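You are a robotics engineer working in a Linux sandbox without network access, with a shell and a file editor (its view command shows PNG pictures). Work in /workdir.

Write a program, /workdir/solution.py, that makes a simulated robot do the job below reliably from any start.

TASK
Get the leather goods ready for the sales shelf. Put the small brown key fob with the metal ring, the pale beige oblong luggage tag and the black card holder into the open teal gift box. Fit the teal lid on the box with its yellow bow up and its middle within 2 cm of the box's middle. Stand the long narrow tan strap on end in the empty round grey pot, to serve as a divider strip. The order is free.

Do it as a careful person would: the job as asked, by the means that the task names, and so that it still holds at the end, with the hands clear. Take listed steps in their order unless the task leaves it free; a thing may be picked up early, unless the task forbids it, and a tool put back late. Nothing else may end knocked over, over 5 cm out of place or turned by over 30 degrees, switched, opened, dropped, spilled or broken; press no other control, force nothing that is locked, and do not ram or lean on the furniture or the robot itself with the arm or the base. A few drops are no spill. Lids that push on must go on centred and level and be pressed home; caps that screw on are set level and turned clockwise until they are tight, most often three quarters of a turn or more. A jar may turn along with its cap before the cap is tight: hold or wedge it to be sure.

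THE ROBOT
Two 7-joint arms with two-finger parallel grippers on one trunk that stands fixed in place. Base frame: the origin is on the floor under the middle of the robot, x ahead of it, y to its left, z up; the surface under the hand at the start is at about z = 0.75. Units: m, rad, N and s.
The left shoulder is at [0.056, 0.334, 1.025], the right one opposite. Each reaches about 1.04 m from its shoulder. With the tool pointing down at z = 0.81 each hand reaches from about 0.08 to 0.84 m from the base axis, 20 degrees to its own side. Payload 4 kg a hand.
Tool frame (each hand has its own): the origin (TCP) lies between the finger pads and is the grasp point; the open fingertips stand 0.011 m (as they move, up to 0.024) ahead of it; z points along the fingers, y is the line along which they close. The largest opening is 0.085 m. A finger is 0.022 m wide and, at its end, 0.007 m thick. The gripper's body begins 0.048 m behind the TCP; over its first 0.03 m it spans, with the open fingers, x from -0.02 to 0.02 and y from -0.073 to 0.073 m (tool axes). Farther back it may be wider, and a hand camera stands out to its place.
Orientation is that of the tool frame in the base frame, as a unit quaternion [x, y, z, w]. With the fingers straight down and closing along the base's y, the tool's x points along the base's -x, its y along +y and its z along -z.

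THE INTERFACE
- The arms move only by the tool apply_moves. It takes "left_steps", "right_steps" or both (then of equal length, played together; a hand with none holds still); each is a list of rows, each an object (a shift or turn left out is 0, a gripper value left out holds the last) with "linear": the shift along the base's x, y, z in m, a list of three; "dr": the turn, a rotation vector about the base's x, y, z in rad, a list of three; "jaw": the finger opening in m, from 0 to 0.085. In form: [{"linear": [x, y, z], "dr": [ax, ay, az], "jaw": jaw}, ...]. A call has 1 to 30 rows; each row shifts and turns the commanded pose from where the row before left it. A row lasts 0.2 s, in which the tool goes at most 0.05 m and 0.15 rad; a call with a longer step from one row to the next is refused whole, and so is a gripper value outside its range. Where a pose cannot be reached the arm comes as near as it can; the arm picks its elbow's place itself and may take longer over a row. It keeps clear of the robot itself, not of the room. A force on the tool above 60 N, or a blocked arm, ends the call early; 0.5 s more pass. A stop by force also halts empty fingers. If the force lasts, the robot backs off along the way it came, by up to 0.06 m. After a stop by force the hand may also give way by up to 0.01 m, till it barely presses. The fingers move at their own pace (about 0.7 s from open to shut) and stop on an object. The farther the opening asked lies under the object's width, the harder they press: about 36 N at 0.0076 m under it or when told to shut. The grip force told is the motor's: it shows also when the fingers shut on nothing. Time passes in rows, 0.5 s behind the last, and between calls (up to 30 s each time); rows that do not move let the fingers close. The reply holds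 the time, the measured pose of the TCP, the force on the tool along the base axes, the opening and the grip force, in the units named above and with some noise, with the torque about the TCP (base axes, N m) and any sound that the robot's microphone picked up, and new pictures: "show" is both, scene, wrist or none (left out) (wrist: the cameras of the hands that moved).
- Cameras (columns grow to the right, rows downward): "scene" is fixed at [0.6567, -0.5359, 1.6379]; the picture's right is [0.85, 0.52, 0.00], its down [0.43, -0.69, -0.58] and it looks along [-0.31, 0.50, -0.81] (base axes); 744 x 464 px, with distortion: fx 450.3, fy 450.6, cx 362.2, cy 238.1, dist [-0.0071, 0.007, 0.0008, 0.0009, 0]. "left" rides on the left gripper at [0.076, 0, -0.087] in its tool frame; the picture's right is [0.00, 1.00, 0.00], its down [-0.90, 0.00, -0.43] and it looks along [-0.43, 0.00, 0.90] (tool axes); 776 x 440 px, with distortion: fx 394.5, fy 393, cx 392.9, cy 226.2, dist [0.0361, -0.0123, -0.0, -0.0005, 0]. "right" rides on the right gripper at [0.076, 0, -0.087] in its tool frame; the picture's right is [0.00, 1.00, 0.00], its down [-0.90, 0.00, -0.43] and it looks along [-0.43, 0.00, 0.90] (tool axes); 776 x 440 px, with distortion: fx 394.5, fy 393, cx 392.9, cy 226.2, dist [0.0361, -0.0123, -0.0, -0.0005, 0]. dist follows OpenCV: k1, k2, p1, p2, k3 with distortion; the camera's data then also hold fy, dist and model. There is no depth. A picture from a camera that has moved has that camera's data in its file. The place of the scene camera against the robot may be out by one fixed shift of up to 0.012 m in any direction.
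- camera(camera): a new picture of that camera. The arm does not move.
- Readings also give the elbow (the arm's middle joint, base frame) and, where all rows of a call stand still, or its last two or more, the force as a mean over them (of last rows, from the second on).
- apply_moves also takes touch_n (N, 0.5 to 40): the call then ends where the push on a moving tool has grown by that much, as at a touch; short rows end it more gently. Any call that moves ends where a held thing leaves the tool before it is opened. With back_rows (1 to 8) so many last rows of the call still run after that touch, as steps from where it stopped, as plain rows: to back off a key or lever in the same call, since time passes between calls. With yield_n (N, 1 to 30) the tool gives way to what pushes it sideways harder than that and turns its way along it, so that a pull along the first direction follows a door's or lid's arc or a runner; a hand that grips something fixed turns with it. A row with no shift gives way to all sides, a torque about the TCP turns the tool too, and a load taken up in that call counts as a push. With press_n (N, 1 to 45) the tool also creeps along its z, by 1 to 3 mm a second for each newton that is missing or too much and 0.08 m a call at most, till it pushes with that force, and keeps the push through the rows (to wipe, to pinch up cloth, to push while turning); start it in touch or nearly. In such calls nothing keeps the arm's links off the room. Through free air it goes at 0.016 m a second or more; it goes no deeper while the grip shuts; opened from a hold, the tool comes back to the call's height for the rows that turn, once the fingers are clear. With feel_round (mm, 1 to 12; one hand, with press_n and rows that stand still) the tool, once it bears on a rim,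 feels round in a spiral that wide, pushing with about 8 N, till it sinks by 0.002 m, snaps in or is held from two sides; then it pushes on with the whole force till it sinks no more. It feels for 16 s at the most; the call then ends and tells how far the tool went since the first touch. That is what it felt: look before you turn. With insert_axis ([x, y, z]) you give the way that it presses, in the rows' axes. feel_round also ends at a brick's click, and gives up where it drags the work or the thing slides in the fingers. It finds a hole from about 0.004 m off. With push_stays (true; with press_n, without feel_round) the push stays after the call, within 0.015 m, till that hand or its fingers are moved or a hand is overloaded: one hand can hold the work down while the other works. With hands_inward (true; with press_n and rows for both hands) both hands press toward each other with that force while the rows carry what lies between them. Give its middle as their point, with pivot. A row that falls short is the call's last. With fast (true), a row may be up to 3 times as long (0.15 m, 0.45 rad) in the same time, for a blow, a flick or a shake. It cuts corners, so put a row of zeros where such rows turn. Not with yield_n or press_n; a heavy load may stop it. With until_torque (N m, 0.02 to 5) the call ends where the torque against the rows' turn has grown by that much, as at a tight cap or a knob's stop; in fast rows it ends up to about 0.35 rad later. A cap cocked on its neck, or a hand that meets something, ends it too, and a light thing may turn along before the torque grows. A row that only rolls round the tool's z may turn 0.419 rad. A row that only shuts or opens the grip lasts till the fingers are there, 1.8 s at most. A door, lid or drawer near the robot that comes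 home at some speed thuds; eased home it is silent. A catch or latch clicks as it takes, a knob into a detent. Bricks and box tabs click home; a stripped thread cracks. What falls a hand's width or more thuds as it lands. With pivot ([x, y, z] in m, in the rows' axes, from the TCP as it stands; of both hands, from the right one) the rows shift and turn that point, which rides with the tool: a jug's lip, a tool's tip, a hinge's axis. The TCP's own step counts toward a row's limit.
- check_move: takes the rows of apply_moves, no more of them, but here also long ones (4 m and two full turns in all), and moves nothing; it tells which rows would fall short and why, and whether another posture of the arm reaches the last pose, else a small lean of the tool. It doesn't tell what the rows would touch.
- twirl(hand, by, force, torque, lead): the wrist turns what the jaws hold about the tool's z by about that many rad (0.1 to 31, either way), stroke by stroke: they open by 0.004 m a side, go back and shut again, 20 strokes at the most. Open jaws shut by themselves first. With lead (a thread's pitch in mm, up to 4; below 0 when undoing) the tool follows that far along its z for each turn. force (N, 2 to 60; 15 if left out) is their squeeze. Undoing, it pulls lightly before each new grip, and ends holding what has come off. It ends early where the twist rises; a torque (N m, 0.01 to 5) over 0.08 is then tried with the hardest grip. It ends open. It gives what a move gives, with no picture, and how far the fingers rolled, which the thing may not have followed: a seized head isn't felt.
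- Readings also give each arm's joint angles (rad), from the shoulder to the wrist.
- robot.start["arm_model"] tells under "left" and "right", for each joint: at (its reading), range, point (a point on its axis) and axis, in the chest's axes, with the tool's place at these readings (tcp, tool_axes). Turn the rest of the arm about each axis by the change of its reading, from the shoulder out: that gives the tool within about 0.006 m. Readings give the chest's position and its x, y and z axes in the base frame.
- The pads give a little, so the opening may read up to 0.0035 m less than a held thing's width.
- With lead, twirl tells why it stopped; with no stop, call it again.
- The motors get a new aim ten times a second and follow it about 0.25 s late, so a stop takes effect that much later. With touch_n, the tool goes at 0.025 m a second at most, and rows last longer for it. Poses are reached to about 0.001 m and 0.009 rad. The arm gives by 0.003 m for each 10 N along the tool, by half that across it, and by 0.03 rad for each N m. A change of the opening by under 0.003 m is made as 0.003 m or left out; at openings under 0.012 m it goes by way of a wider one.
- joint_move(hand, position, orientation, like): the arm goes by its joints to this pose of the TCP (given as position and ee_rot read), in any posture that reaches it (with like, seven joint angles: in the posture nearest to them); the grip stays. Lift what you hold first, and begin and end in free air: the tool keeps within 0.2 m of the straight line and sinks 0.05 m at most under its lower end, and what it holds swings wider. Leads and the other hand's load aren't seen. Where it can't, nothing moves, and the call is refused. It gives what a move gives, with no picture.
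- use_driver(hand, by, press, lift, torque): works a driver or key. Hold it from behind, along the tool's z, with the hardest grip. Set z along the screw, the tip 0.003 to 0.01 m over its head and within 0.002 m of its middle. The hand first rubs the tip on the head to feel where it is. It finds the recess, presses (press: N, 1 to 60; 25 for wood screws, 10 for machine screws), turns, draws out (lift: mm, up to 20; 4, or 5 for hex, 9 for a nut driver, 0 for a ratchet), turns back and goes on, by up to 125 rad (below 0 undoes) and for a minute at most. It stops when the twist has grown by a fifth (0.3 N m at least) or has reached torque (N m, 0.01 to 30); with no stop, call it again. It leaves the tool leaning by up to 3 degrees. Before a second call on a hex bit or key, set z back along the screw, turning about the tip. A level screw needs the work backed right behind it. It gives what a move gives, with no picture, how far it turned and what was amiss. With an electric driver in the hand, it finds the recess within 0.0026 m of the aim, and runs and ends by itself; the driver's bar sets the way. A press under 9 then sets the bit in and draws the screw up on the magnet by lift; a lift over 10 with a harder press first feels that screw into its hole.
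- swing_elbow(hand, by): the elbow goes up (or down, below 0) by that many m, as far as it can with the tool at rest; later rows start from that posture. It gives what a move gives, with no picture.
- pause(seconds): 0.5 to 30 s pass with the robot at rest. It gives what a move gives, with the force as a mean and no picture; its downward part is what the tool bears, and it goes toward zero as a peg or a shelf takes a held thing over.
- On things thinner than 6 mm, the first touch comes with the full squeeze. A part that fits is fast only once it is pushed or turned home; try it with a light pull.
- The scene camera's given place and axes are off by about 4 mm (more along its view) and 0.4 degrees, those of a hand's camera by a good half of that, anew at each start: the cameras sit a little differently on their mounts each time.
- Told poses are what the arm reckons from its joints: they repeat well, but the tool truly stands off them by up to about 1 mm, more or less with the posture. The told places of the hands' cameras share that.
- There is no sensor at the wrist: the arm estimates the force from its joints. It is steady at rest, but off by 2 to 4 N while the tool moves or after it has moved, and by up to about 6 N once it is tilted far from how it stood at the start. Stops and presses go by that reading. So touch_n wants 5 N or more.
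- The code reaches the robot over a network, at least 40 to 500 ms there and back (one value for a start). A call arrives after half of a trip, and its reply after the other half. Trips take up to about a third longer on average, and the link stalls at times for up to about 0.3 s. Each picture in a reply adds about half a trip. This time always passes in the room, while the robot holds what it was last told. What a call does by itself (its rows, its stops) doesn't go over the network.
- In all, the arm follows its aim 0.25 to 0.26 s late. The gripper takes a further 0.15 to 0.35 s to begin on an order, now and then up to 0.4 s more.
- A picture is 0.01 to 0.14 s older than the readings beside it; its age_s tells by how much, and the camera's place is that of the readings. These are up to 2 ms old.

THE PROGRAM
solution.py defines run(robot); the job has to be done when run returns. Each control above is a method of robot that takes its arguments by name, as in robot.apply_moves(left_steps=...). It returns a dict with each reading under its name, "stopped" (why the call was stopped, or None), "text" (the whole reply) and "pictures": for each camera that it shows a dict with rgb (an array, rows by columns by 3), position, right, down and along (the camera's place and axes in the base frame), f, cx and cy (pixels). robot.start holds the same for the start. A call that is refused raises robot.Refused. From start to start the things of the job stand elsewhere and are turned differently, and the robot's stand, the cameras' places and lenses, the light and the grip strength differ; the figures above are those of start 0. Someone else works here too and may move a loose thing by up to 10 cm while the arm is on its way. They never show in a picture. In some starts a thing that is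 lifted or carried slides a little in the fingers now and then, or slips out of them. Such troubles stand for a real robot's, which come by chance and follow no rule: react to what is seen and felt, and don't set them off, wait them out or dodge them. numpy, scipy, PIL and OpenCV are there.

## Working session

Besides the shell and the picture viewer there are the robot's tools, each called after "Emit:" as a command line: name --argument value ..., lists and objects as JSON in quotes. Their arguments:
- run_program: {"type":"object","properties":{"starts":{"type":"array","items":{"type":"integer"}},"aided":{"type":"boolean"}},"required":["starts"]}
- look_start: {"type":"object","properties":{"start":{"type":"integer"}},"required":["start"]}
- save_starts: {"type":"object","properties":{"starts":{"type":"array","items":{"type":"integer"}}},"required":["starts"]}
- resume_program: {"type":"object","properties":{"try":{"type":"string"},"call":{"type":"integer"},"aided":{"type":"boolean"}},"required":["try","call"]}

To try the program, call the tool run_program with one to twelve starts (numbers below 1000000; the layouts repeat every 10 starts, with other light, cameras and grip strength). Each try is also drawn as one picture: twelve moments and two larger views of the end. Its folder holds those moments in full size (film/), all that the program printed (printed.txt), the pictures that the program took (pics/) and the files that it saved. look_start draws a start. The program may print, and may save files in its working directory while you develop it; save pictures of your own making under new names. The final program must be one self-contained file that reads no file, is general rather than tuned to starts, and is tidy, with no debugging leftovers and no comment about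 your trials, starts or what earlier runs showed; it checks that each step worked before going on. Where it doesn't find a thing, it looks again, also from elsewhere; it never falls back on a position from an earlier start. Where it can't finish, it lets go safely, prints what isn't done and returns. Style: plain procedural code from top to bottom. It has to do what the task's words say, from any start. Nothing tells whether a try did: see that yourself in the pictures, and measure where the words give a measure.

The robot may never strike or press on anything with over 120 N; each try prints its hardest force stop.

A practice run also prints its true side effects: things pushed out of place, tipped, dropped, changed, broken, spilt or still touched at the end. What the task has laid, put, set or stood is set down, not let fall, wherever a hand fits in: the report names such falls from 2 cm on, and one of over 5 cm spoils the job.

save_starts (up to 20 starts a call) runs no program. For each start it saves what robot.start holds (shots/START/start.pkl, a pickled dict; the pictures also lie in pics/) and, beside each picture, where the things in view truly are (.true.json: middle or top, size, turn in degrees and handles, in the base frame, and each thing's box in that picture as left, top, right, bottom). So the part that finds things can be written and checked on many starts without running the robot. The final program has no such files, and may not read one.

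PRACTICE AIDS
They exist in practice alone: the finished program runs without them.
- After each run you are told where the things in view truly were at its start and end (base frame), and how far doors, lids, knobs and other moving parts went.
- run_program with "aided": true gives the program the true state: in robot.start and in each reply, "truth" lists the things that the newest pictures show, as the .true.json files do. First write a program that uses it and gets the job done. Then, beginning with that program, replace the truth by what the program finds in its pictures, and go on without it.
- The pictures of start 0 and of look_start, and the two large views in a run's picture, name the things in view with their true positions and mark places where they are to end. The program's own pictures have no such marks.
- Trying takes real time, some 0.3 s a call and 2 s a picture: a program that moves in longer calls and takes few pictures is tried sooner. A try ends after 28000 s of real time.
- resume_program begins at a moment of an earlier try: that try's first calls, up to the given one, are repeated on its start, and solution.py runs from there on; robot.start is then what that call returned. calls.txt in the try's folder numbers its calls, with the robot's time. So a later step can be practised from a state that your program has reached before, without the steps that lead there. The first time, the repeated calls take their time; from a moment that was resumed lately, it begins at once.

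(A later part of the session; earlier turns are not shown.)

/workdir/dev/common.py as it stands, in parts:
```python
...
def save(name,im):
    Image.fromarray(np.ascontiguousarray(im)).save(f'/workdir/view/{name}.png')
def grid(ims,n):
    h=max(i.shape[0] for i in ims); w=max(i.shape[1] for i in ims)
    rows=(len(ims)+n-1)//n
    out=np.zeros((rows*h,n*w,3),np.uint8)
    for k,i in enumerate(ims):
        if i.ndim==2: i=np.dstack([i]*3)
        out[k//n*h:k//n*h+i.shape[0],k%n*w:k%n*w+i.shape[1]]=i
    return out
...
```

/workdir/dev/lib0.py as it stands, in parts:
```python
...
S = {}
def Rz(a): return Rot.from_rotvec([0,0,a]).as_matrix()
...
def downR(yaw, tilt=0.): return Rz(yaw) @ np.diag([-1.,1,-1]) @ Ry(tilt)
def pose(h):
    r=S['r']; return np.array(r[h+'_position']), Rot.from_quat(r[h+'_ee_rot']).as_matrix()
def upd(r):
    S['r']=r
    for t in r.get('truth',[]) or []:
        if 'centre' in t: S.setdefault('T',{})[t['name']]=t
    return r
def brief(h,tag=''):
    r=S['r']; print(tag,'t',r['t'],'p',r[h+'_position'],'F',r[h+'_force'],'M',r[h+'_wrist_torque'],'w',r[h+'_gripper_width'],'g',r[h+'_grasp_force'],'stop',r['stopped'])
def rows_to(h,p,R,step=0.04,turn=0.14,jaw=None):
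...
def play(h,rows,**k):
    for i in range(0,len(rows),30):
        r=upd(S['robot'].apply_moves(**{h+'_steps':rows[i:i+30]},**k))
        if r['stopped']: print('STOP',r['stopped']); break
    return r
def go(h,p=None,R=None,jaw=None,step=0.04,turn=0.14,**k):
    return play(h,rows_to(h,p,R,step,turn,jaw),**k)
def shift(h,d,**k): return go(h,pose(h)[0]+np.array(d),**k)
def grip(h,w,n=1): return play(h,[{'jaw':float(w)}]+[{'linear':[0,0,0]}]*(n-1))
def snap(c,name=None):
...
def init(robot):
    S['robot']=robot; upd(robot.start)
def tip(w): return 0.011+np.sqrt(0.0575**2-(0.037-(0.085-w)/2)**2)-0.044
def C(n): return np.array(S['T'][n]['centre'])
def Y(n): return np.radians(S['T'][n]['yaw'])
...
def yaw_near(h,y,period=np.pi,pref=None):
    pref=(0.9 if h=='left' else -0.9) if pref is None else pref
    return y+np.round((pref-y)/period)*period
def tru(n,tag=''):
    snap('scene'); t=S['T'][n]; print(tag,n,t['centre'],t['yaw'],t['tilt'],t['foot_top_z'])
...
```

View /workdir/view/a.png

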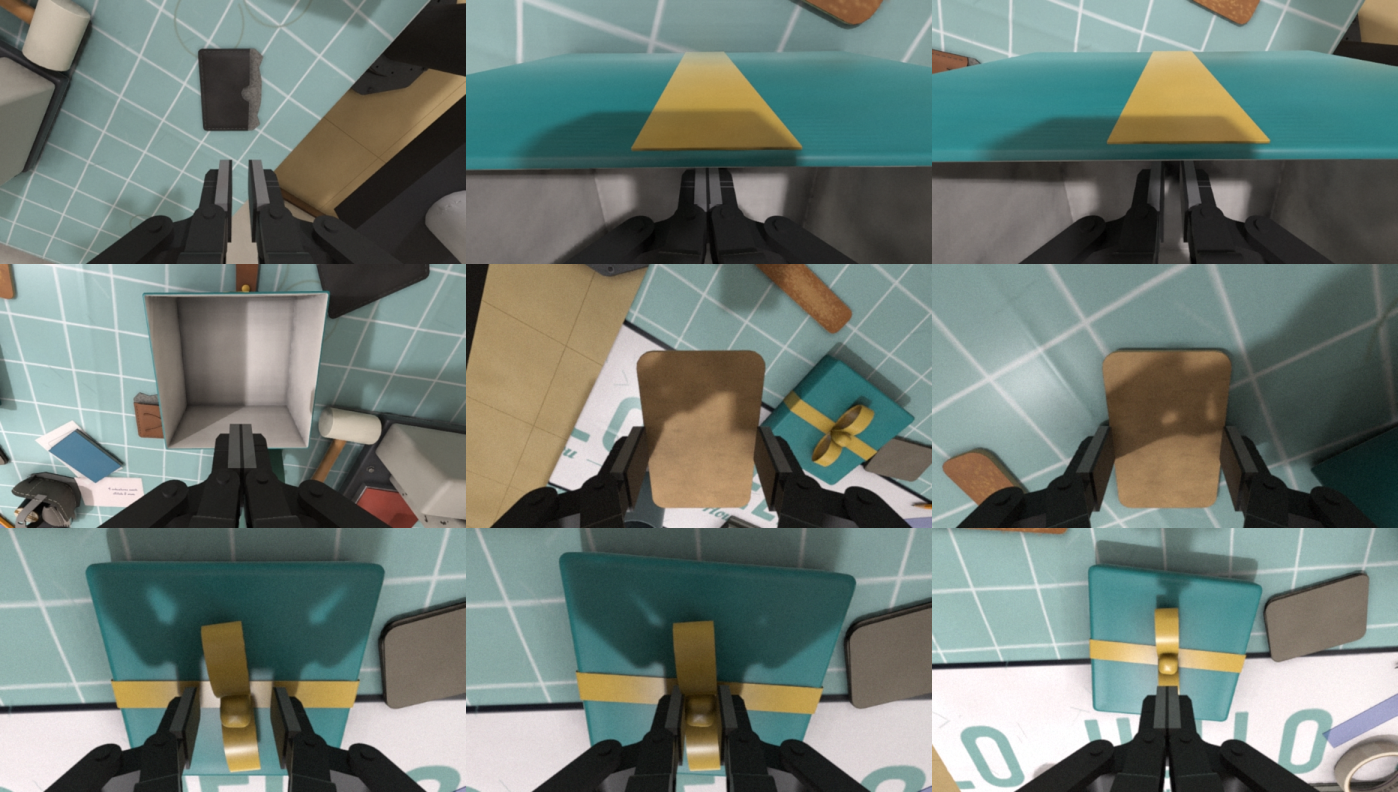

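View /workdir/runs/004_start0/film.png

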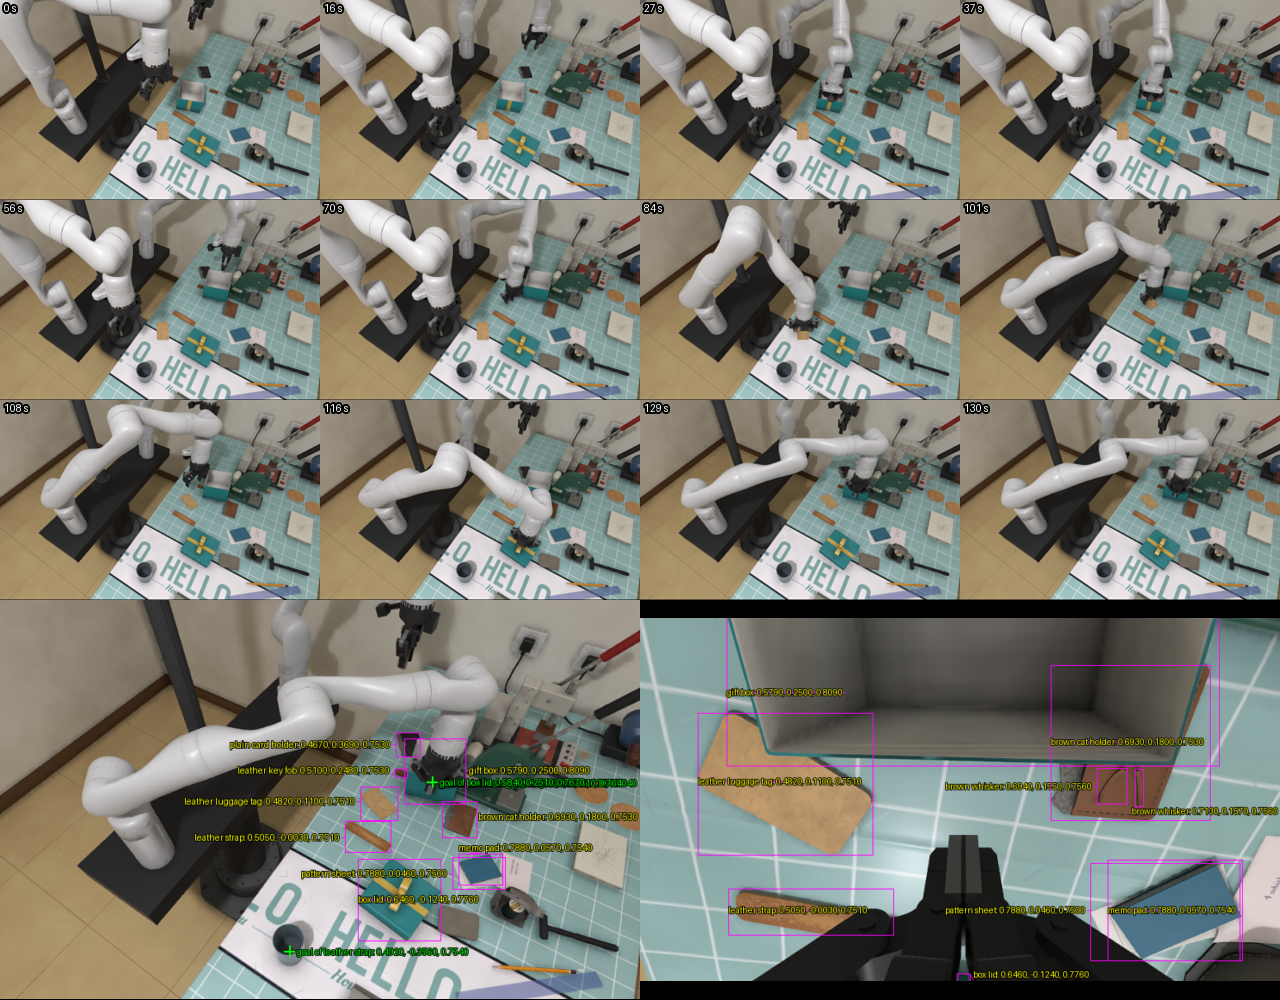

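```bash
cd /workdir; cat > dev/e4.py <<'E'
def run(robot):
    init(robot)
    h='left'; n='plain card holder'; c=C(n); y0=Y(n)
    # low views of the card from its short and long sides
    for k,(y,nm) in enumerate([(yaw_near(h,y0,pref=1.0),'end'),(yaw_near(h,y0+np.pi/2,pref=0.5),'side')]):
        d=np.array([np.cos(y),np.sin(y),0])
        go(h,c+[0,0,0.2],downR(y)); go(h,c-d*0.035+[0,0,0.05],downR(y,-0.6)); snap(h,'card_'+nm); go(h,c+[0,0,0.15])
    y=yaw_near(h,y0); R=downR(y)
    go(h,[c[0],c[1],0.79],R); go(h,[c[0],c[1],0.765]); shift(h,[0,0,-0.012],touch_n=5,step=0.002); brief(h,'touch')
    play(h,[{'linear':[0,0,-0.001]}])
    for w in [0.081,0.077,0.073,0.069,0.065]:
        play(h,[{'linear':[0,0,0.0008],'jaw':w}]+[{'linear':[0,0,0]}]*3); brief(h,'w%g'%w); tru(n)
        if S['r'][h+'_grasp_force']>20: break
    snap(h,'card_shut')
    for i in range(3):
        play(h,[{'linear':[0,0,0.01]}]); brief(h,'lift'); tru(n)
    snap(h,'card_lift')
    shift(h,[0,0,0.1]); brief(h,'up'); tru(n); snap(h,'card_up')
    shift(h,[0,0,-0.11]); shift(h,[0,0,-0.025],touch_n=5,step=0.004); grip(h,0.085,4); shift(h,[0,0,0.2])
    h='right'
    n='box lid'; c=C(n); y=yaw_near(h,Y(n)+np.radians(8))
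    go(h,[c[0],c[1],0.93],downR(y),jaw=0.04); go(h,[c[0],c[1],0.81]); shift(h,[0,0,-0.02],touch_n=5,step=0.002); brief(h,'touch'); 
    play(h,[{'linear':[0,0,0.003]}]); snap(h,'lid_pre')
    grip(h,0,3); brief(h,'lid shut'); snap(h,'lid_shut'); tru(n)
    for i in range(3):
        play(h,[{'linear':[0,0,0.01]}]); brief(h,'lift'); tru(n)
    snap(h,'lid_lift')
    shift(h,[0,0,0.1],step=0.02); brief(h,'lid up'); snap(h,'lid_up'); tru(n)
    upd(robot.pause(seconds=5)); brief(h); tru(n)
E
sed -i "s/'stop',r\['stopped'\])/'stop',(r['stopped'] or '')[30:60])/; s/print('STOP',r\['stopped'\]); break/break/" dev/lib0.py
cat dev/lib0.py dev/e4.py > solution.py
```

```text
(no output)
```

Emit:
run_program --starts '[0,5]' --aided true

```text
start 0: the program ran to its end; ended at 75 s after 57 calls; force stops 0; side effects: gift box lid is still touched; picture: runs/005_start0/film.png
truly, at the start (base frame, m): leather key fob middle [0.583, 0.253, 0.753], turned -170.0 degrees; gift box top [0.482, 0.11, 0.754], turned -161.0 degrees; leather luggage tag middle [0.448, -0.125, 0.751], turned 32.0 degrees; plain card holder middle [0.461, 0.365, 0.753], turned 125.0 degrees; box lid middle [0.645, -0.113, 0.776], turned -92.0 degrees; gift box middle [0.482, 0.11, 0.798], turned -161.0 degrees; leather strap middle [0.505, -0.003, 0.751], turned 85.0 degrees; brush pot top [0.492, -0.356, 0.754], turned -87.0 degrees; brush pot middle [0.492, -0.356, 0.792], turned -87.0 degrees
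truly, at the end (base frame, m): leather key fob middle [0.583, 0.253, 0.753], turned -170.0 degrees; leather luggage tag middle [0.448, -0.125, 0.751], turned 32.0 degrees; plain card holder middle [0.455, 0.363, 0.753], turned 125.0 degrees; box lid middle [0.645, -0.113, 0.905], turned -91.0 degrees; gift box middle [0.482, 0.11, 0.798], turned -161.0 degrees; leather strap middle [0.505, -0.003, 0.751], turned 85.0 degrees; brush pot top [0.492, -0.356, 0.754], turned -87.0 degrees; leather patch middle [0.787, -0.103, 0.756], turned 105.0 degrees; leather patch middle [0.787, -0.105, 0.754], turned 107.0 degrees; leather patch middle [0.788, -0.101, 0.753], turned 104.0 degrees; leather patch middle [0.787, -0.105, 0.752], turned 107.0 degrees; pattern sheet middle [0.788, 0.046, 0.75], its own corners [[0.852, 0.049, 0.752], [0.806, 0.107, 0.75], [0.723, 0.042, 0.75], [0.769, -0.016, 0.75]], 100% lying open; memo pad middle [0.788, 0.057, 0.754], turned 136.0 degrees; thread spool middle [0.879, -0.017, 0.774], turned 58.0 degrees; leather thread caddy middle [0.881, -0.005, 0.781], turned 90.0 degrees; nylon mallet middle [0.743, 0.414, 0.77], turned -1.0 degrees
truly, parts that move: rivet press ram slides from 0 (shut) to 26 (open) mm: -0 at the start, -0 to -0 on the way, -0 at the end; rivet press lever turns from 0 (shut) to 55 (open) degrees: -0 at the start, -0 to -0 on the way, -0 at the end
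9 stop 
 plain card holder [0.461, 0.365, 0.753] 125.0 0 [0.75, 0.757]
w0.077 t 26.9 p [0.4619, 0.3649, 0.7637] F [-1.9, 0.6, 7.2] M [-0.32, -0.14, -0.21] w 0.0777 g 3.1 stop 
 plain card holder [0.461, 0.365, 0.753] 125.0 0 [0.75, 0.757]
w0.073 t 29.0 p [0.4617, 0.3647, 0.7648] F [-0.1, 2.2, 7.0] M [-0.56, -0.02, -0.19] w 0.074 g 5.9 stop 
 plain card holder [0.461, 0.366, 0.753] 125.0 0 [0.75, 0.757]
w0.069 t 31.7 p [0.4623, 0.3652, 0.7662] F [0.7, 2.8, 8.5] M [-0.62, 0.01, -0.14] w 0.0703 g 3.6 stop 
 plain card holder [0.46, 0.365, 0.753] 125.0 0 [0.75, 0.757]
w0.065 t 34.2 p [0.4628, 0.3657, 0.7676] F [2.7, 3.7, 9.3] M [-0.71, 0.31, -0.18] w 0.0673 g 9.6 stop 
 plain card holder [0.459, 0.364, 0.754] 125.0 0 [0.75, 0.757]
lift t 36.3 p [0.4608, 0.3652, 0.7732] F [1.3, 1.7, -1.4] M [-0.34, 0.07, -0.27] w 0.0644 g 0.0 stop the held thing left the tool; 
 plain card holder [0.455, 0.363, 0.753] 125.0 0 [0.75, 0.757]
lift t 37.7 p [0.4602, 0.3652, 0.7837] F [1.9, 1.5, -1.5] M [-0.28, 0.37, -0.29] w 0.0644 g 0.0 stop 
 plain card holder [0.455, 0.363, 0.753] 125.0 0 [0.75, 0.757]
lift t 39.1 p [0.4605, 0.3649, 0.7937] F [1.7, 2.3, -0.9] M [-0.33, 0.09, -0.34] w 0.0644 g 0.1 stop 
 plain card holder [0.455, 0.363, 0.753] 125.0 0 [0.75, 0.757]
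up t 41.4 p [0.46, 0.3653, 0.8932] F [1.2, 2.2, -0.4] M [-0.4, 0.09, -0.25] w 0.0644 g 0.0 stop 
 plain card holder [0.455, 0.363, 0.753] 125.0 0 [0.75, 0.757]
touch t 57.0 p [0.6451, -0.1131, 0.8014] F [-0.5, 0.6, 1.8] M [-0.28, 0.01, 0.06] w 0.04 g 0.1 stop  the force on the tool changed
lid shut t 60.6 p [0.6443, -0.1135, 0.8046] F [0.4, 0.3, 0.3] M [0.02, 0.09, 0.13] w 0.0181 g 35.7 stop 
 box lid [0.644, -0.113, 0.776] -91.0 0 [0.75, 0.802]
lift t 62.6 p [0.6449, -0.1132, 0.8137] F [0.3, -0.6, 0.0] M [0.16, -0.01, 0.12] w 0.0181 g 35.8 stop 
 box lid [0.644, -0.113, 0.786] -91.0 0 [0.759, 0.812]
lift t 64.0 p [0.6447, -0.1136, 0.8244] F [-0.3, 1.4, -1.3] M [-0.28, -0.22, 0.28] w 0.0181 g 36.1 stop 
 box lid [0.645, -0.113, 0.796] -91.0 0 [0.769, 0.822]
lift t 65.4 p [0.6451, -0.1135, 0.8342] F [0.9, -0.9, 0.2] M [0.06, 0.29, 0.15] w 0.0181 g 35.0 stop 
 box lid [0.645, -0.113, 0.805] -91.0 0 [0.779, 0.831]
lid up t 68.2 p [0.6445, -0.1133, 0.9339] F [3.5, -0.3, -0.6] M [0.0, 0.37, 0.22] w 0.0181 g 35.9 stop 
 box lid [0.645, -0.113, 0.905] -91.0 0 [0.879, 0.931]
 t 74.8 p [0.6449, -0.1134, 0.9336] F [3.6, -0.5, -0.2] M [0.03, 0.36, 0.23] w 0.0181 g 35.6 stop 
 box lid [0.645, -0.113, 0.905] -91.0 0 [0.879, 0.931]

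start 5: the program ran to its end; ended at 60 s after 57 calls; force stops 0; side effects: gift box lid is still touched; picture: runs/005_start5/film.png
truly, at the start (base frame, m): leather key fob middle [0.528, 0.438, 0.753], turned -65.0 degrees; gift box top [0.54, 0.1, 0.754], turned 90.0 degrees; leather luggage tag middle [0.452, -0.377, 0.751], turned -155.0 degrees; plain card holder middle [0.431, 0.335, 0.753], turned -86.0 degrees; box lid middle [0.433, -0.219, 0.776], turned -154.0 degrees; gift box middle [0.54, 0.1, 0.798], turned 90.0 degrees; leather strap middle [0.408, 0.155, 0.751], turned 20.0 degrees; brush pot middle [0.537, -0.367, 0.792], turned -84.0 degrees; rivet press lever middle [0.778, 0.334, 1.039], turned to -0.0 degrees (shut 0.0, open 55.0); rivet press ram middle [0.74, 0.3, 0.895], slid to -0.0 (shut 0.0, open 0.026)
truly, at the end (base frame, m): leather key fob middle [0.528, 0.438, 0.753], turned -65.0 degrees; gift box top [0.54, 0.1, 0.754], turned 90.0 degrees; leather luggage tag middle [0.452, -0.377, 0.751], turned -155.0 degrees; plain card holder middle [0.434, 0.335, 0.753], turned -86.0 degrees; box lid middle [0.431, -0.221, 0.893], turned -153.0 degrees; gift box middle [0.54, 0.1, 0.798], turned 90.0 degrees; leather strap middle [0.408, 0.155, 0.751], turned 20.0 degrees; brush pot top [0.537, -0.367, 0.754], turned -84.0 degrees; brush pot middle [0.537, -0.367, 0.792], turned -84.0 degrees; nylon mallet middle [0.693, 0.414, 0.77], turned -1.0 degrees; rivet press ram middle [0.74, 0.3, 0.895], slid to -0.0 (shut 0.0, open 0.026); brown whisker middle [0.638, 0.205, 0.756], turned -62.0 degrees; crooked brown whisker middle [0.659, 0.209, 0.756], turned 144.0 degrees; brown cat holder middle [0.643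, 0.18, 0.753], turned 96.0 degrees; brown whisker middle [0.644, 0.155, 0.756], turned 74.0 degrees; hot stamp press middle [0.722, 0.535, 0.862], turned 90.0 degrees
truly, parts that move: rivet press lever turns from 0 (shut) to 55 (open) degrees: -0 at the start, -0 to -0 on the way, -0 at the end; rivet press ram slides from 0 (shut) to 26 (open) mm: -0 at the start, -0 to -0 on the way, -0 at the end
0.9 stop 
 plain card holder [0.431, 0.335, 0.753] -86.0 0 [0.75, 0.757]
w0.077 t 25.6 p [0.4313, 0.3351, 0.7642] F [0.3, -0.8, 3.8] M [0.2, 0.35, -0.17] w 0.0777 g 3.5 stop 
 plain card holder [0.431, 0.335, 0.753] -86.0 0 [0.75, 0.757]
w0.073 t 27.2 p [0.431, 0.3351, 0.7654] F [-0.3, 0.0, 5.0] M [0.12, 0.36, -0.14] w 0.0744 g 4.5 stop 
 plain card holder [0.43, 0.335, 0.753] -86.0 0 [0.75, 0.757]
w0.069 t 28.9 p [0.4303, 0.335, 0.7666] F [0.2, 0.4, 5.0] M [0.09, 0.1, -0.14] w 0.0724 g 10.5 stop 
 plain card holder [0.431, 0.335, 0.753] -86.0 0 [0.75, 0.757]
w0.065 t 30.5 p [0.4301, 0.3348, 0.7678] F [0.4, 0.8, 7.1] M [-0.05, 0.29, -0.25] w 0.0684 g 12.0 stop 
 plain card holder [0.432, 0.335, 0.754] -86.0 0 [0.75, 0.757]
lift t 31.6 p [0.4306, 0.3347, 0.7743] F [1.8, -1.6, -0.9] M [0.2, 0.31, -0.15] w 0.0645 g 0.1 stop the held thing left the tool; 
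 plain card holder [0.434, 0.335, 0.753] -86.0 0 [0.75, 0.757]
lift t 32.5 p [0.43, 0.3345, 0.7842] F [1.5, 0.7, -1.4] M [-0.08, 0.28, -0.15] w 0.0645 g 0.0 stop 
 plain card holder [0.434, 0.335, 0.753] -86.0 0 [0.75, 0.757]
lift t 33.3 p [0.4307, 0.3341, 0.7943] F [3.5, 0.3, -3.1] M [-0.07, 0.55, -0.15] w 0.0645 g 0.1 stop 
 plain card holder [0.434, 0.335, 0.753] -86.0 0 [0.75, 0.757]
up t 34.8 p [0.4302, 0.334, 0.8943] F [2.6, -0.2, -1.4] M [0.08, 0.4, -0.13] w 0.0645 g 0.1 stop 
 plain card holder [0.434, 0.335, 0.753] -86.0 0 [0.75, 0.757]
touch t 46.4 p [0.4332, -0.2195, 0.8014] F [-1.6, -0.1, 3.3] M [-0.08, -0.2, -0.02] w 0.04 g 0.1 stop  the force on the tool changed
lid shut t 49.2 p [0.4329, -0.2195, 0.8041] F [-0.9, -0.9, 1.0] M [0.05, -0.15, -0.09] w 0.018 g 28.0 stop 
 box lid [0.433, -0.219, 0.776] -153.0 0 [0.75, 0.802]
lift t 50.2 p [0.4328, -0.2198, 0.814] F [0.1, -0.1, 0.3] M [0.03, 0.01, -0.02] w 0.018 g 27.7 stop 
 box lid [0.433, -0.219, 0.786] -153.0 0 [0.76, 0.812]
lift t 51.0 p [0.4329, -0.2187, 0.8245] F [-0.9, 0.0, 0.0] M [0.02, -0.11, 0.03] w 0.018 g 27.8 stop 
 box lid [0.434, -0.218, 0.796] -153.0 0 [0.77, 0.823]
lift t 51.9 p [0.4332, -0.2198, 0.8345] F [-0.7, -0.7, 0.5] M [0.0, -0.16, 0.08] w 0.018 g 0.3 stop 
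 box lid [0.431, -0.221, 0.793] -153.0 12 [0.751, 0.835]
lid up t 53.8 p [0.4326, -0.2195, 0.9345] F [0.4, -0.1, -0.6] M [0.15, -0.01, 0.11] w 0.018 g 27.3 stop 
 box lid [0.431, -0.221, 0.893] -153.0 12 [0.851, 0.935]
 t 59.7 p [0.4327, -0.2193, 0.9341] F [0.6, -0.2, -0.5] M [0.16, 0.01, 0.11] w 0.018 g 27.6 stop 
 box lid [0.431, -0.221, 0.893] -153.0 12 [0.851, 0.934]
```

```bash
cd /workdir; head -3 runs/005_start0/printed.txt; cd dev; python3 -c "
from common import *
d='/workdir/runs/005_start5/'
ims=[np.array(Image.open(d+n+'.png')) for n in ['card_end','card_side','card_shut','lid_up']]
ims=[(255*(i/255.)**0.6).astype(np.uint8) for i in ims]
save('a',grid(ims,2))
"
```

```text
touch t 21.8 p [0.4614, 0.3643, 0.7607] F [0.5, 2.0, 0.9] M [-0.51, 0.03, -0.07] w 0.0851 g 0.0 stop the force on the tool changed 
w0.081 t 24.7 p [0.4616, 0.365, 0.7624] F [-0.2, 1.0, 4.5] M [-0.34, -0.08, -0.21] w 0.0807 g 0.9 stop 
 plain card holder [0.461, 0.365, 0.753] 125.0 0 [0.75, 0.757]
```

View /workdir/view/a.png

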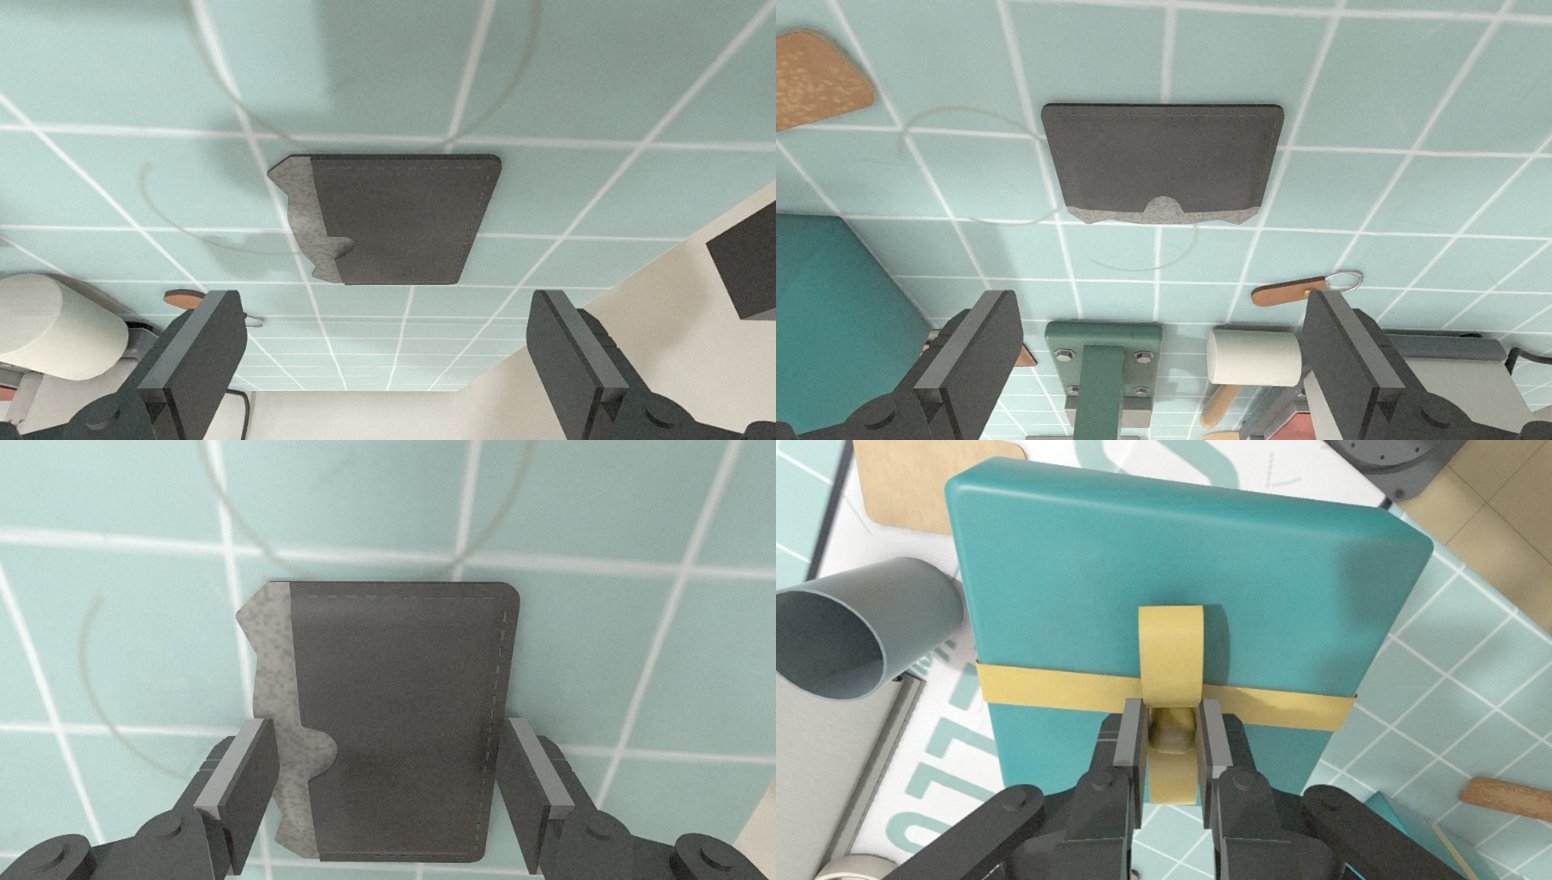

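```bash
cd /workdir
cat > dev/e5.py <<'E'
def run(robot):
    init(robot)
    h='left'; n='plain card holder'; c=C(n); y0=Y(n)
    u=np.array([np.cos(y0),np.sin(y0),0]); v=np.array([-np.sin(y0),np.cos(y0),0])
    y=yaw_near(h,y0); R=downR(y)
    go(h,[c[0],c[1],0.85],R)
    for xo,yin in [(0,0.044),(0,0.036),(0,0.032),(0,0.028),(0,0.025),(0,0.022),(0,0.019),(0,0.01),(0,-0.044),(0,-0.036),(0,-0.032),(0,-0.025),(0.04,0.034),(0.04,0.025),(0.04,0.018)]:
        p=c+u*xo+v*(yin-np.sign(yin)*0.0425)
        go(h,[p[0],p[1],0.772]); shift(h,[0,0,-0.016],touch_n=5,step=0.002)
        q=pose(h)[0]; print(xo,yin,round(float((q-c)@v+np.sign(yin)*0.0425),4),round(q[2]-0.011-0.75,4))
        shift(h,[0,0,0.008])
    tru(n)
    for dz,sq in [(0.0,0.0),(0.0007,0.0),(0.0,0.055)]:
        c=C(n); y0=Y(n); v=np.array([-np.sin(y0),np.cos(y0),0]); y=yaw_near(h,y0); R=downR(y)
        p=c-v*0.0075
        go(h,[p[0],p[1],0.79],R,jaw=0.072); grip(h,0.072,2);go(h,[p[0],p[1],0.772]); shift(h,[0,0,-0.012],touch_n=5,step=0.002); brief(h,'touch')
        play(h,[{'linear':[0,0,tip(0.0595)-tip(0.072)+dz]}]); grip(h,sq,3); brief(h,'shut'); tru(n)
        play(h,[{'linear':[0,0,0.01]}]*2); brief(h,'lift'); tru(n)
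        shift(h,[0,0,0.08]); brief(h,'up'); shift(h,[0.1,0,0]); shift(h,[-0.1,0,0]);  brief(h,'up'); tru(n); snap(h,'card_up%g_%g'%(dz,sq))
        shift(h,[0,0,-0.09]); shift(h,[0,0,-0.025],touch_n=5,step=0.004); grip(h,0.072,4); shift(h,[0,0,0.03]); tru(n)
E
cat dev/lib0.py dev/e5.py > solution.py
```

```text
(no output)
```

Emit:
run_program --starts '[1]' --aided true

```text
start 1: the program ran to its end; ended at 110 s after 104 calls; force stops 0; side effects: none; picture: runs/006_start1/film.png
truly, at the start (base frame, m): leather key fob middle [0.391, 0.277, 0.753], turned 133.0 degrees; gift box top [0.52, 0.077, 0.754], turned 3.0 degrees; leather luggage tag middle [0.503, -0.256, 0.751], turned -151.0 degrees; plain card holder middle [0.352, 0.38, 0.753], turned 3.0 degrees; box lid middle [0.548, -0.129, 0.776], turned -10.0 degrees; gift box middle [0.52, 0.077, 0.798], turned 3.0 degrees; leather strap middle [0.381, -0.004, 0.751], turned -54.0 degrees; brush pot top [0.442, -0.331, 0.754], turned -12.0 degrees; brush pot middle [0.442, -0.331, 0.792], turned -12.0 degrees; rivet press lever middle [0.778, 0.334, 1.039], turned to -0.0 degrees (shut 0.0, open 55.0); rivet press ram middle [0.74, 0.3, 0.895], slid to -0.0 (shut 0.0, open 0.026)
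truly, at the end (base frame, m): leather key fob middle [0.391, 0.277, 0.753], turned 133.0 degrees; gift box top [0.52, 0.077, 0.754], turned 3.0 degrees; leather luggage tag middle [0.503, -0.256, 0.751], turned -151.0 degrees; plain card holder middle [0.352, 0.376, 0.753], turned 4.0 degrees; box lid middle [0.548, -0.129, 0.776], turned -10.0 degrees; gift box middle [0.52, 0.077, 0.798], turned 3.0 degrees; leather strap middle [0.381, -0.004, 0.751], turned -54.0 degrees; brush pot top [0.442, -0.331, 0.754], turned -12.0 degrees; nylon mallet middle [0.693, 0.413, 0.77], turned -1.0 degrees; brown whisker middle [0.638, 0.204, 0.756], turned -62.0 degrees; crooked brown whisker middle [0.659, 0.209, 0.756], turned 144.0 degrees; brown cat holder middle [0.644, 0.18, 0.753], turned 96.0 degrees; brown nose middle [0.651, 0.181, 0.755], turned 96.0 degrees; brown whisker middle [0.644, 0.155, 0.756], turned 74.0 degrees; hot stamp press middle [0.722, 0.535, 0.862], turned 90.0 degrees; brown whisker middle [0.663, 0.157, 0.756], turned -62.0 degrees
truly, parts that move: rivet press lever turns from 0 (shut) to 55 (open) degrees: -0 at the start, -0 to -0 on the way, -0 at the end; rivet press ram slides from 0 (shut) to 26 (open) mm: -0 at the start, -0 to -0 on the way, -0 at the end
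025 0.0008
0.04 0.018 0.0181 0.0049
 plain card holder [0.351, 0.379, 0.753] 3.0 0 [0.75, 0.757]
touch t 61.2 p [0.3517, 0.3709, 0.7666] F [0.6, 0.2, 1.4] M [-0.2, 0.08, 0.1] w 0.0724 g 0.2 stop the force on the tool changed 
shut t 64.3 p [0.3525, 0.3726, 0.7764] F [-1.4, 3.5, 20.0] M [-0.77, 0.15, 0.13] w 0.0381 g 30.2 stop 
 plain card holder [0.352, 0.37, 0.754] 3.0 2 [0.75, 0.759]
lift t 65.4 p [0.3511, 0.3713, 0.79] F [0.3, 0.9, -1.0] M [-0.23, 0.12, 0.01] w 0.0173 g 2.1 stop the held thing left the tool; 
 plain card holder [0.351, 0.364, 0.753] 4.0 0 [0.75, 0.757]
up t 66.7 p [0.3507, 0.3707, 0.87] F [-0.5, 0.1, 0.5] M [0.01, 0.01, -0.04] w 0.0 g 25.5 stop 
up t 69.1 p [0.3502, 0.3716, 0.8694] F [1.3, 2.3, 0.1] M [-0.37, 0.32, -0.02] w 0.0 g 26.1 stop 
 plain card holder [0.351, 0.364, 0.753] 4.0 0 [0.75, 0.757]
 plain card holder [0.351, 0.379, 0.753] 3.0 0 [0.75, 0.757]
touch t 79.3 p [0.3511, 0.3722, 0.7664] F [-0.3, -0.9, 3.4] M [0.02, 0.04, 0.04] w 0.0721 g 0.2 stop the force on the tool changed 
shut t 82.2 p [0.3524, 0.3734, 0.777] F [-1.4, 5.8, 20.0] M [-0.61, 0.09, 0.14] w 0.034 g 30.8 stop 
 plain card holder [0.352, 0.369, 0.754] 3.0 2 [0.75, 0.759]
lift t 83.4 p [0.3508, 0.3712, 0.7908] F [1.1, 1.3, 0.4] M [-0.27, 0.27, 0.05] w 0.0027 g 27.1 stop 
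 plain card holder [0.352, 0.352, 0.761] 3.0 13 [0.75, 0.773]
up t 84.5 p [0.3503, 0.3718, 0.8703] F [0.8, 1.2, -1.0] M [-0.09, 0.34, 0.07] w 0.0 g 23.4 stop the held thing left the tool; 
up t 86.9 p [0.3503, 0.3715, 0.87] F [-0.6, 1.5, 1.3] M [-0.24, 0.09, 0.11] w 0.0 g 22.8 stop 
 plain card holder [0.352, 0.364, 0.753] 3.0 0 [0.75, 0.757]
 plain card holder [0.352, 0.379, 0.753] 4.0 0 [0.75, 0.757]
touch t 97.0 p [0.353, 0.3712, 0.7666] F [0.3, 0.3, 1.9] M [-0.04, 0.29, 0.15] w 0.0724 g 0.4 stop the force on the tool changed 
shut t 99.6 p [0.3536, 0.3713, 0.7721] F [-1.6, 2.8, 7.6] M [-0.41, 0.0, -0.07] w 0.0568 g 9.7 stop 
 plain card holder [0.353, 0.378, 0.754] 4.0 1 [0.75, 0.758]
lift t 100.6 p [0.3525, 0.3713, 0.7896] F [-0.2, -0.3, -1.4] M [0.12, 0.08, 0.01] w 0.052 g 0.0 stop the held thing left the tool; 
 plain card holder [0.352, 0.376, 0.753] 4.0 0 [0.75, 0.757]
up t 101.8 p [0.3523, 0.3712, 0.8696] F [1.1, 1.3, -0.5] M [-0.29, 0.33, 0.07] w 0.0551 g 0.0 stop 
up t 104.1 p [0.3515, 0.3716, 0.8694] F [0.8, 0.2, 0.7] M [-0.07, 0.14, 0.16] w 0.0551 g 0.1 stop 
 plain card holder [0.352, 0.376, 0.753] 4.0 0 [0.75, 0.757]
 plain card holder [0.352, 0.376, 0.753] 4.0 0 [0.75, 0.757]
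```

```bash
cd /workdir; head -15 runs/006_start1/printed.txt
```

```text
0 0.044 0.0439 -0.0002
0 0.036 0.0362 0.0009
0 0.032 0.0323 0.0009
0 0.028 0.0278 0.0008
0 0.025 0.0253 0.0009
0 0.022 0.0222 0.0008
0 0.019 0.0188 0.0063
0 0.01 0.0102 0.0047
0 -0.044 -0.0436 -0.0001
0 -0.036 -0.0356 0.0024
0 -0.032 -0.0317 0.0027
0 -0.025 -0.0247 0.0039
0.04 0.034 0.034 0.0007
0.04 0.025 0.025 0.0008
0.04 0.018 0.0181 0.0049
```

```bash
cd /workdir
cat >> dev/lib0.py <<'E'
def pick_card(h,roll=2.0,w0=0.070,dz=0.0,sq=0.0):
    n='plain card holder'
    c=C(n); y0=Y(n); u=np.array([np.cos(y0),np.sin(y0),0]); v=np.array([-np.sin(y0),np.cos(y0),0]); y=yaw_near(h,y0)
    R=Rot.from_rotvec(u*np.radians(roll)).as_matrix()@downR(y)
    p=c-v*0.008; p[2]=0.75; p=p-R[:,2]*0.019
    go(h,[p[0],p[1],0.80],R,jaw=w0); grip(h,w0,2);go(h,[p[0],p[1],0.773]); shift(h,[0,0,-0.012],touch_n=5,step=0.002); brief(h,'touch')
    play(h,[{'linear':[0,0,tip(0.0595)-tip(w0)+dz]}]); grip(h,sq,3); brief(h,'shut'); tru(n)
    play(h,[{'linear':[0,0,0.01]}]*2); brief(h,'lift'); tru(n)
    return S['r'][h+'_gripper_width']>0.055 and S['r'][h+'_grasp_force']>15
def held(h): return S['r'][h+'_gripper_width']>0.01 and S['r'][h+'_grasp_force']>15
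E
cat > dev/e6.py <<'E'
def run(robot):
    init(robot)
    h='left'; n='plain card holder'; box=C('gift box'); by=Y('gift box')
    go('right',[0.4,-0.3,1.05])
    for dz in [0,-0.001,-0.002]:
        if not pick_card(h,dz=dz): grip(h,0.07,3); shift(h,[0,0,0.05]); continue
        shift(h,[0,0,0.08]); shift(h,[0,-0.05,0]); shift(h,[0,0.05,0]);  brief(h,'up'); tru(n)
        if dz==-0.002: break
        shift(h,[0,0,-0.09]); shift(h,[0,0,-0.025],touch_n=5,step=0.004); grip(h,0.072,4); shift(h,[0,0,0.03])
    if held(h):
        snap(h,'card_held')
        dy=yaw_near(h,by-Y(n),np.pi/2,0); R=Rz(dy)@pose(h)[1]
        shift(h,[0,0,0.05]); go(h,[box[0],box[1],0.91],R); go(h,[box[0],box[1],0.818]); brief(h,'in'); tru(n); grip(h,0.068,4); tru(n); shift(h,[0,0,0.12]); snap(h,'card_done')
    go(h,[0.4,0.35,1.05],downR(0))
    h='right'; n='box lid'; c=C(n); y=yaw_near(h,Y(n)+np.radians(9))
    go(h,[c[0],c[1],0.93],downR(y),jaw=0.04); go(h,[c[0],c[1],0.81]); shift(h,[0,0,-0.02],touch_n=5,step=0.002)
    play(h,[{'linear':[0,0,0.003]}]); grip(h,0,3); brief(h,'lid shut'); tru(n)
    shift(h,[0,0,0.115],step=0.02); brief(h,'lid up'); snap(h,'lid_up'); tru(n)
    if not held(h): return
    off=C(n)-pose(h)[0]; box=C('gift box'); by=Y('gift box')
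    dy=yaw_near(h,by-Y(n),np.pi/2,0); R=Rz(dy)@pose(h)[1]; off=Rz(dy)@off
    go(h,[box[0]-off[0],box[1]-off[1],0.92],R); tru(n); snap(h,'lid_over')
    go(h,[box[0]-off[0],box[1]-off[1],0.907]); brief(h,'over'); tru(n);  tru('gift box')
    shift(h,[0,0,-0.04],touch_n=6,step=0.002); brief(h,'lid down'); tru(n); tru('gift box'); snap(h,'lid_down')
    shift(h,[0,0,-0.03],touch_n=15,step=0.002); brief(h,'lid down'); tru(n); tru('gift box')
    shift(h,[0,0,0.004]); 
    u=np.array([np.cos(by),np.sin(by),0])
    shift(h,u*0.01,step=0.003); brief(h,'+u');  tru(n); tru('gift box'); snap('scene','sc1')
    shift(h,-u*0.01,step=0.003); brief(h,'-u'); tru(n); tru('gift box'); snap('scene','sc2')
    grip(h,0.04,4); shift(h,[0,0,0.1]); tru(n); tru('gift box'); snap(h,'lid_done')
E
cat dev/lib0.py dev/e6.py > solution.py
```

```text
(no output)
```

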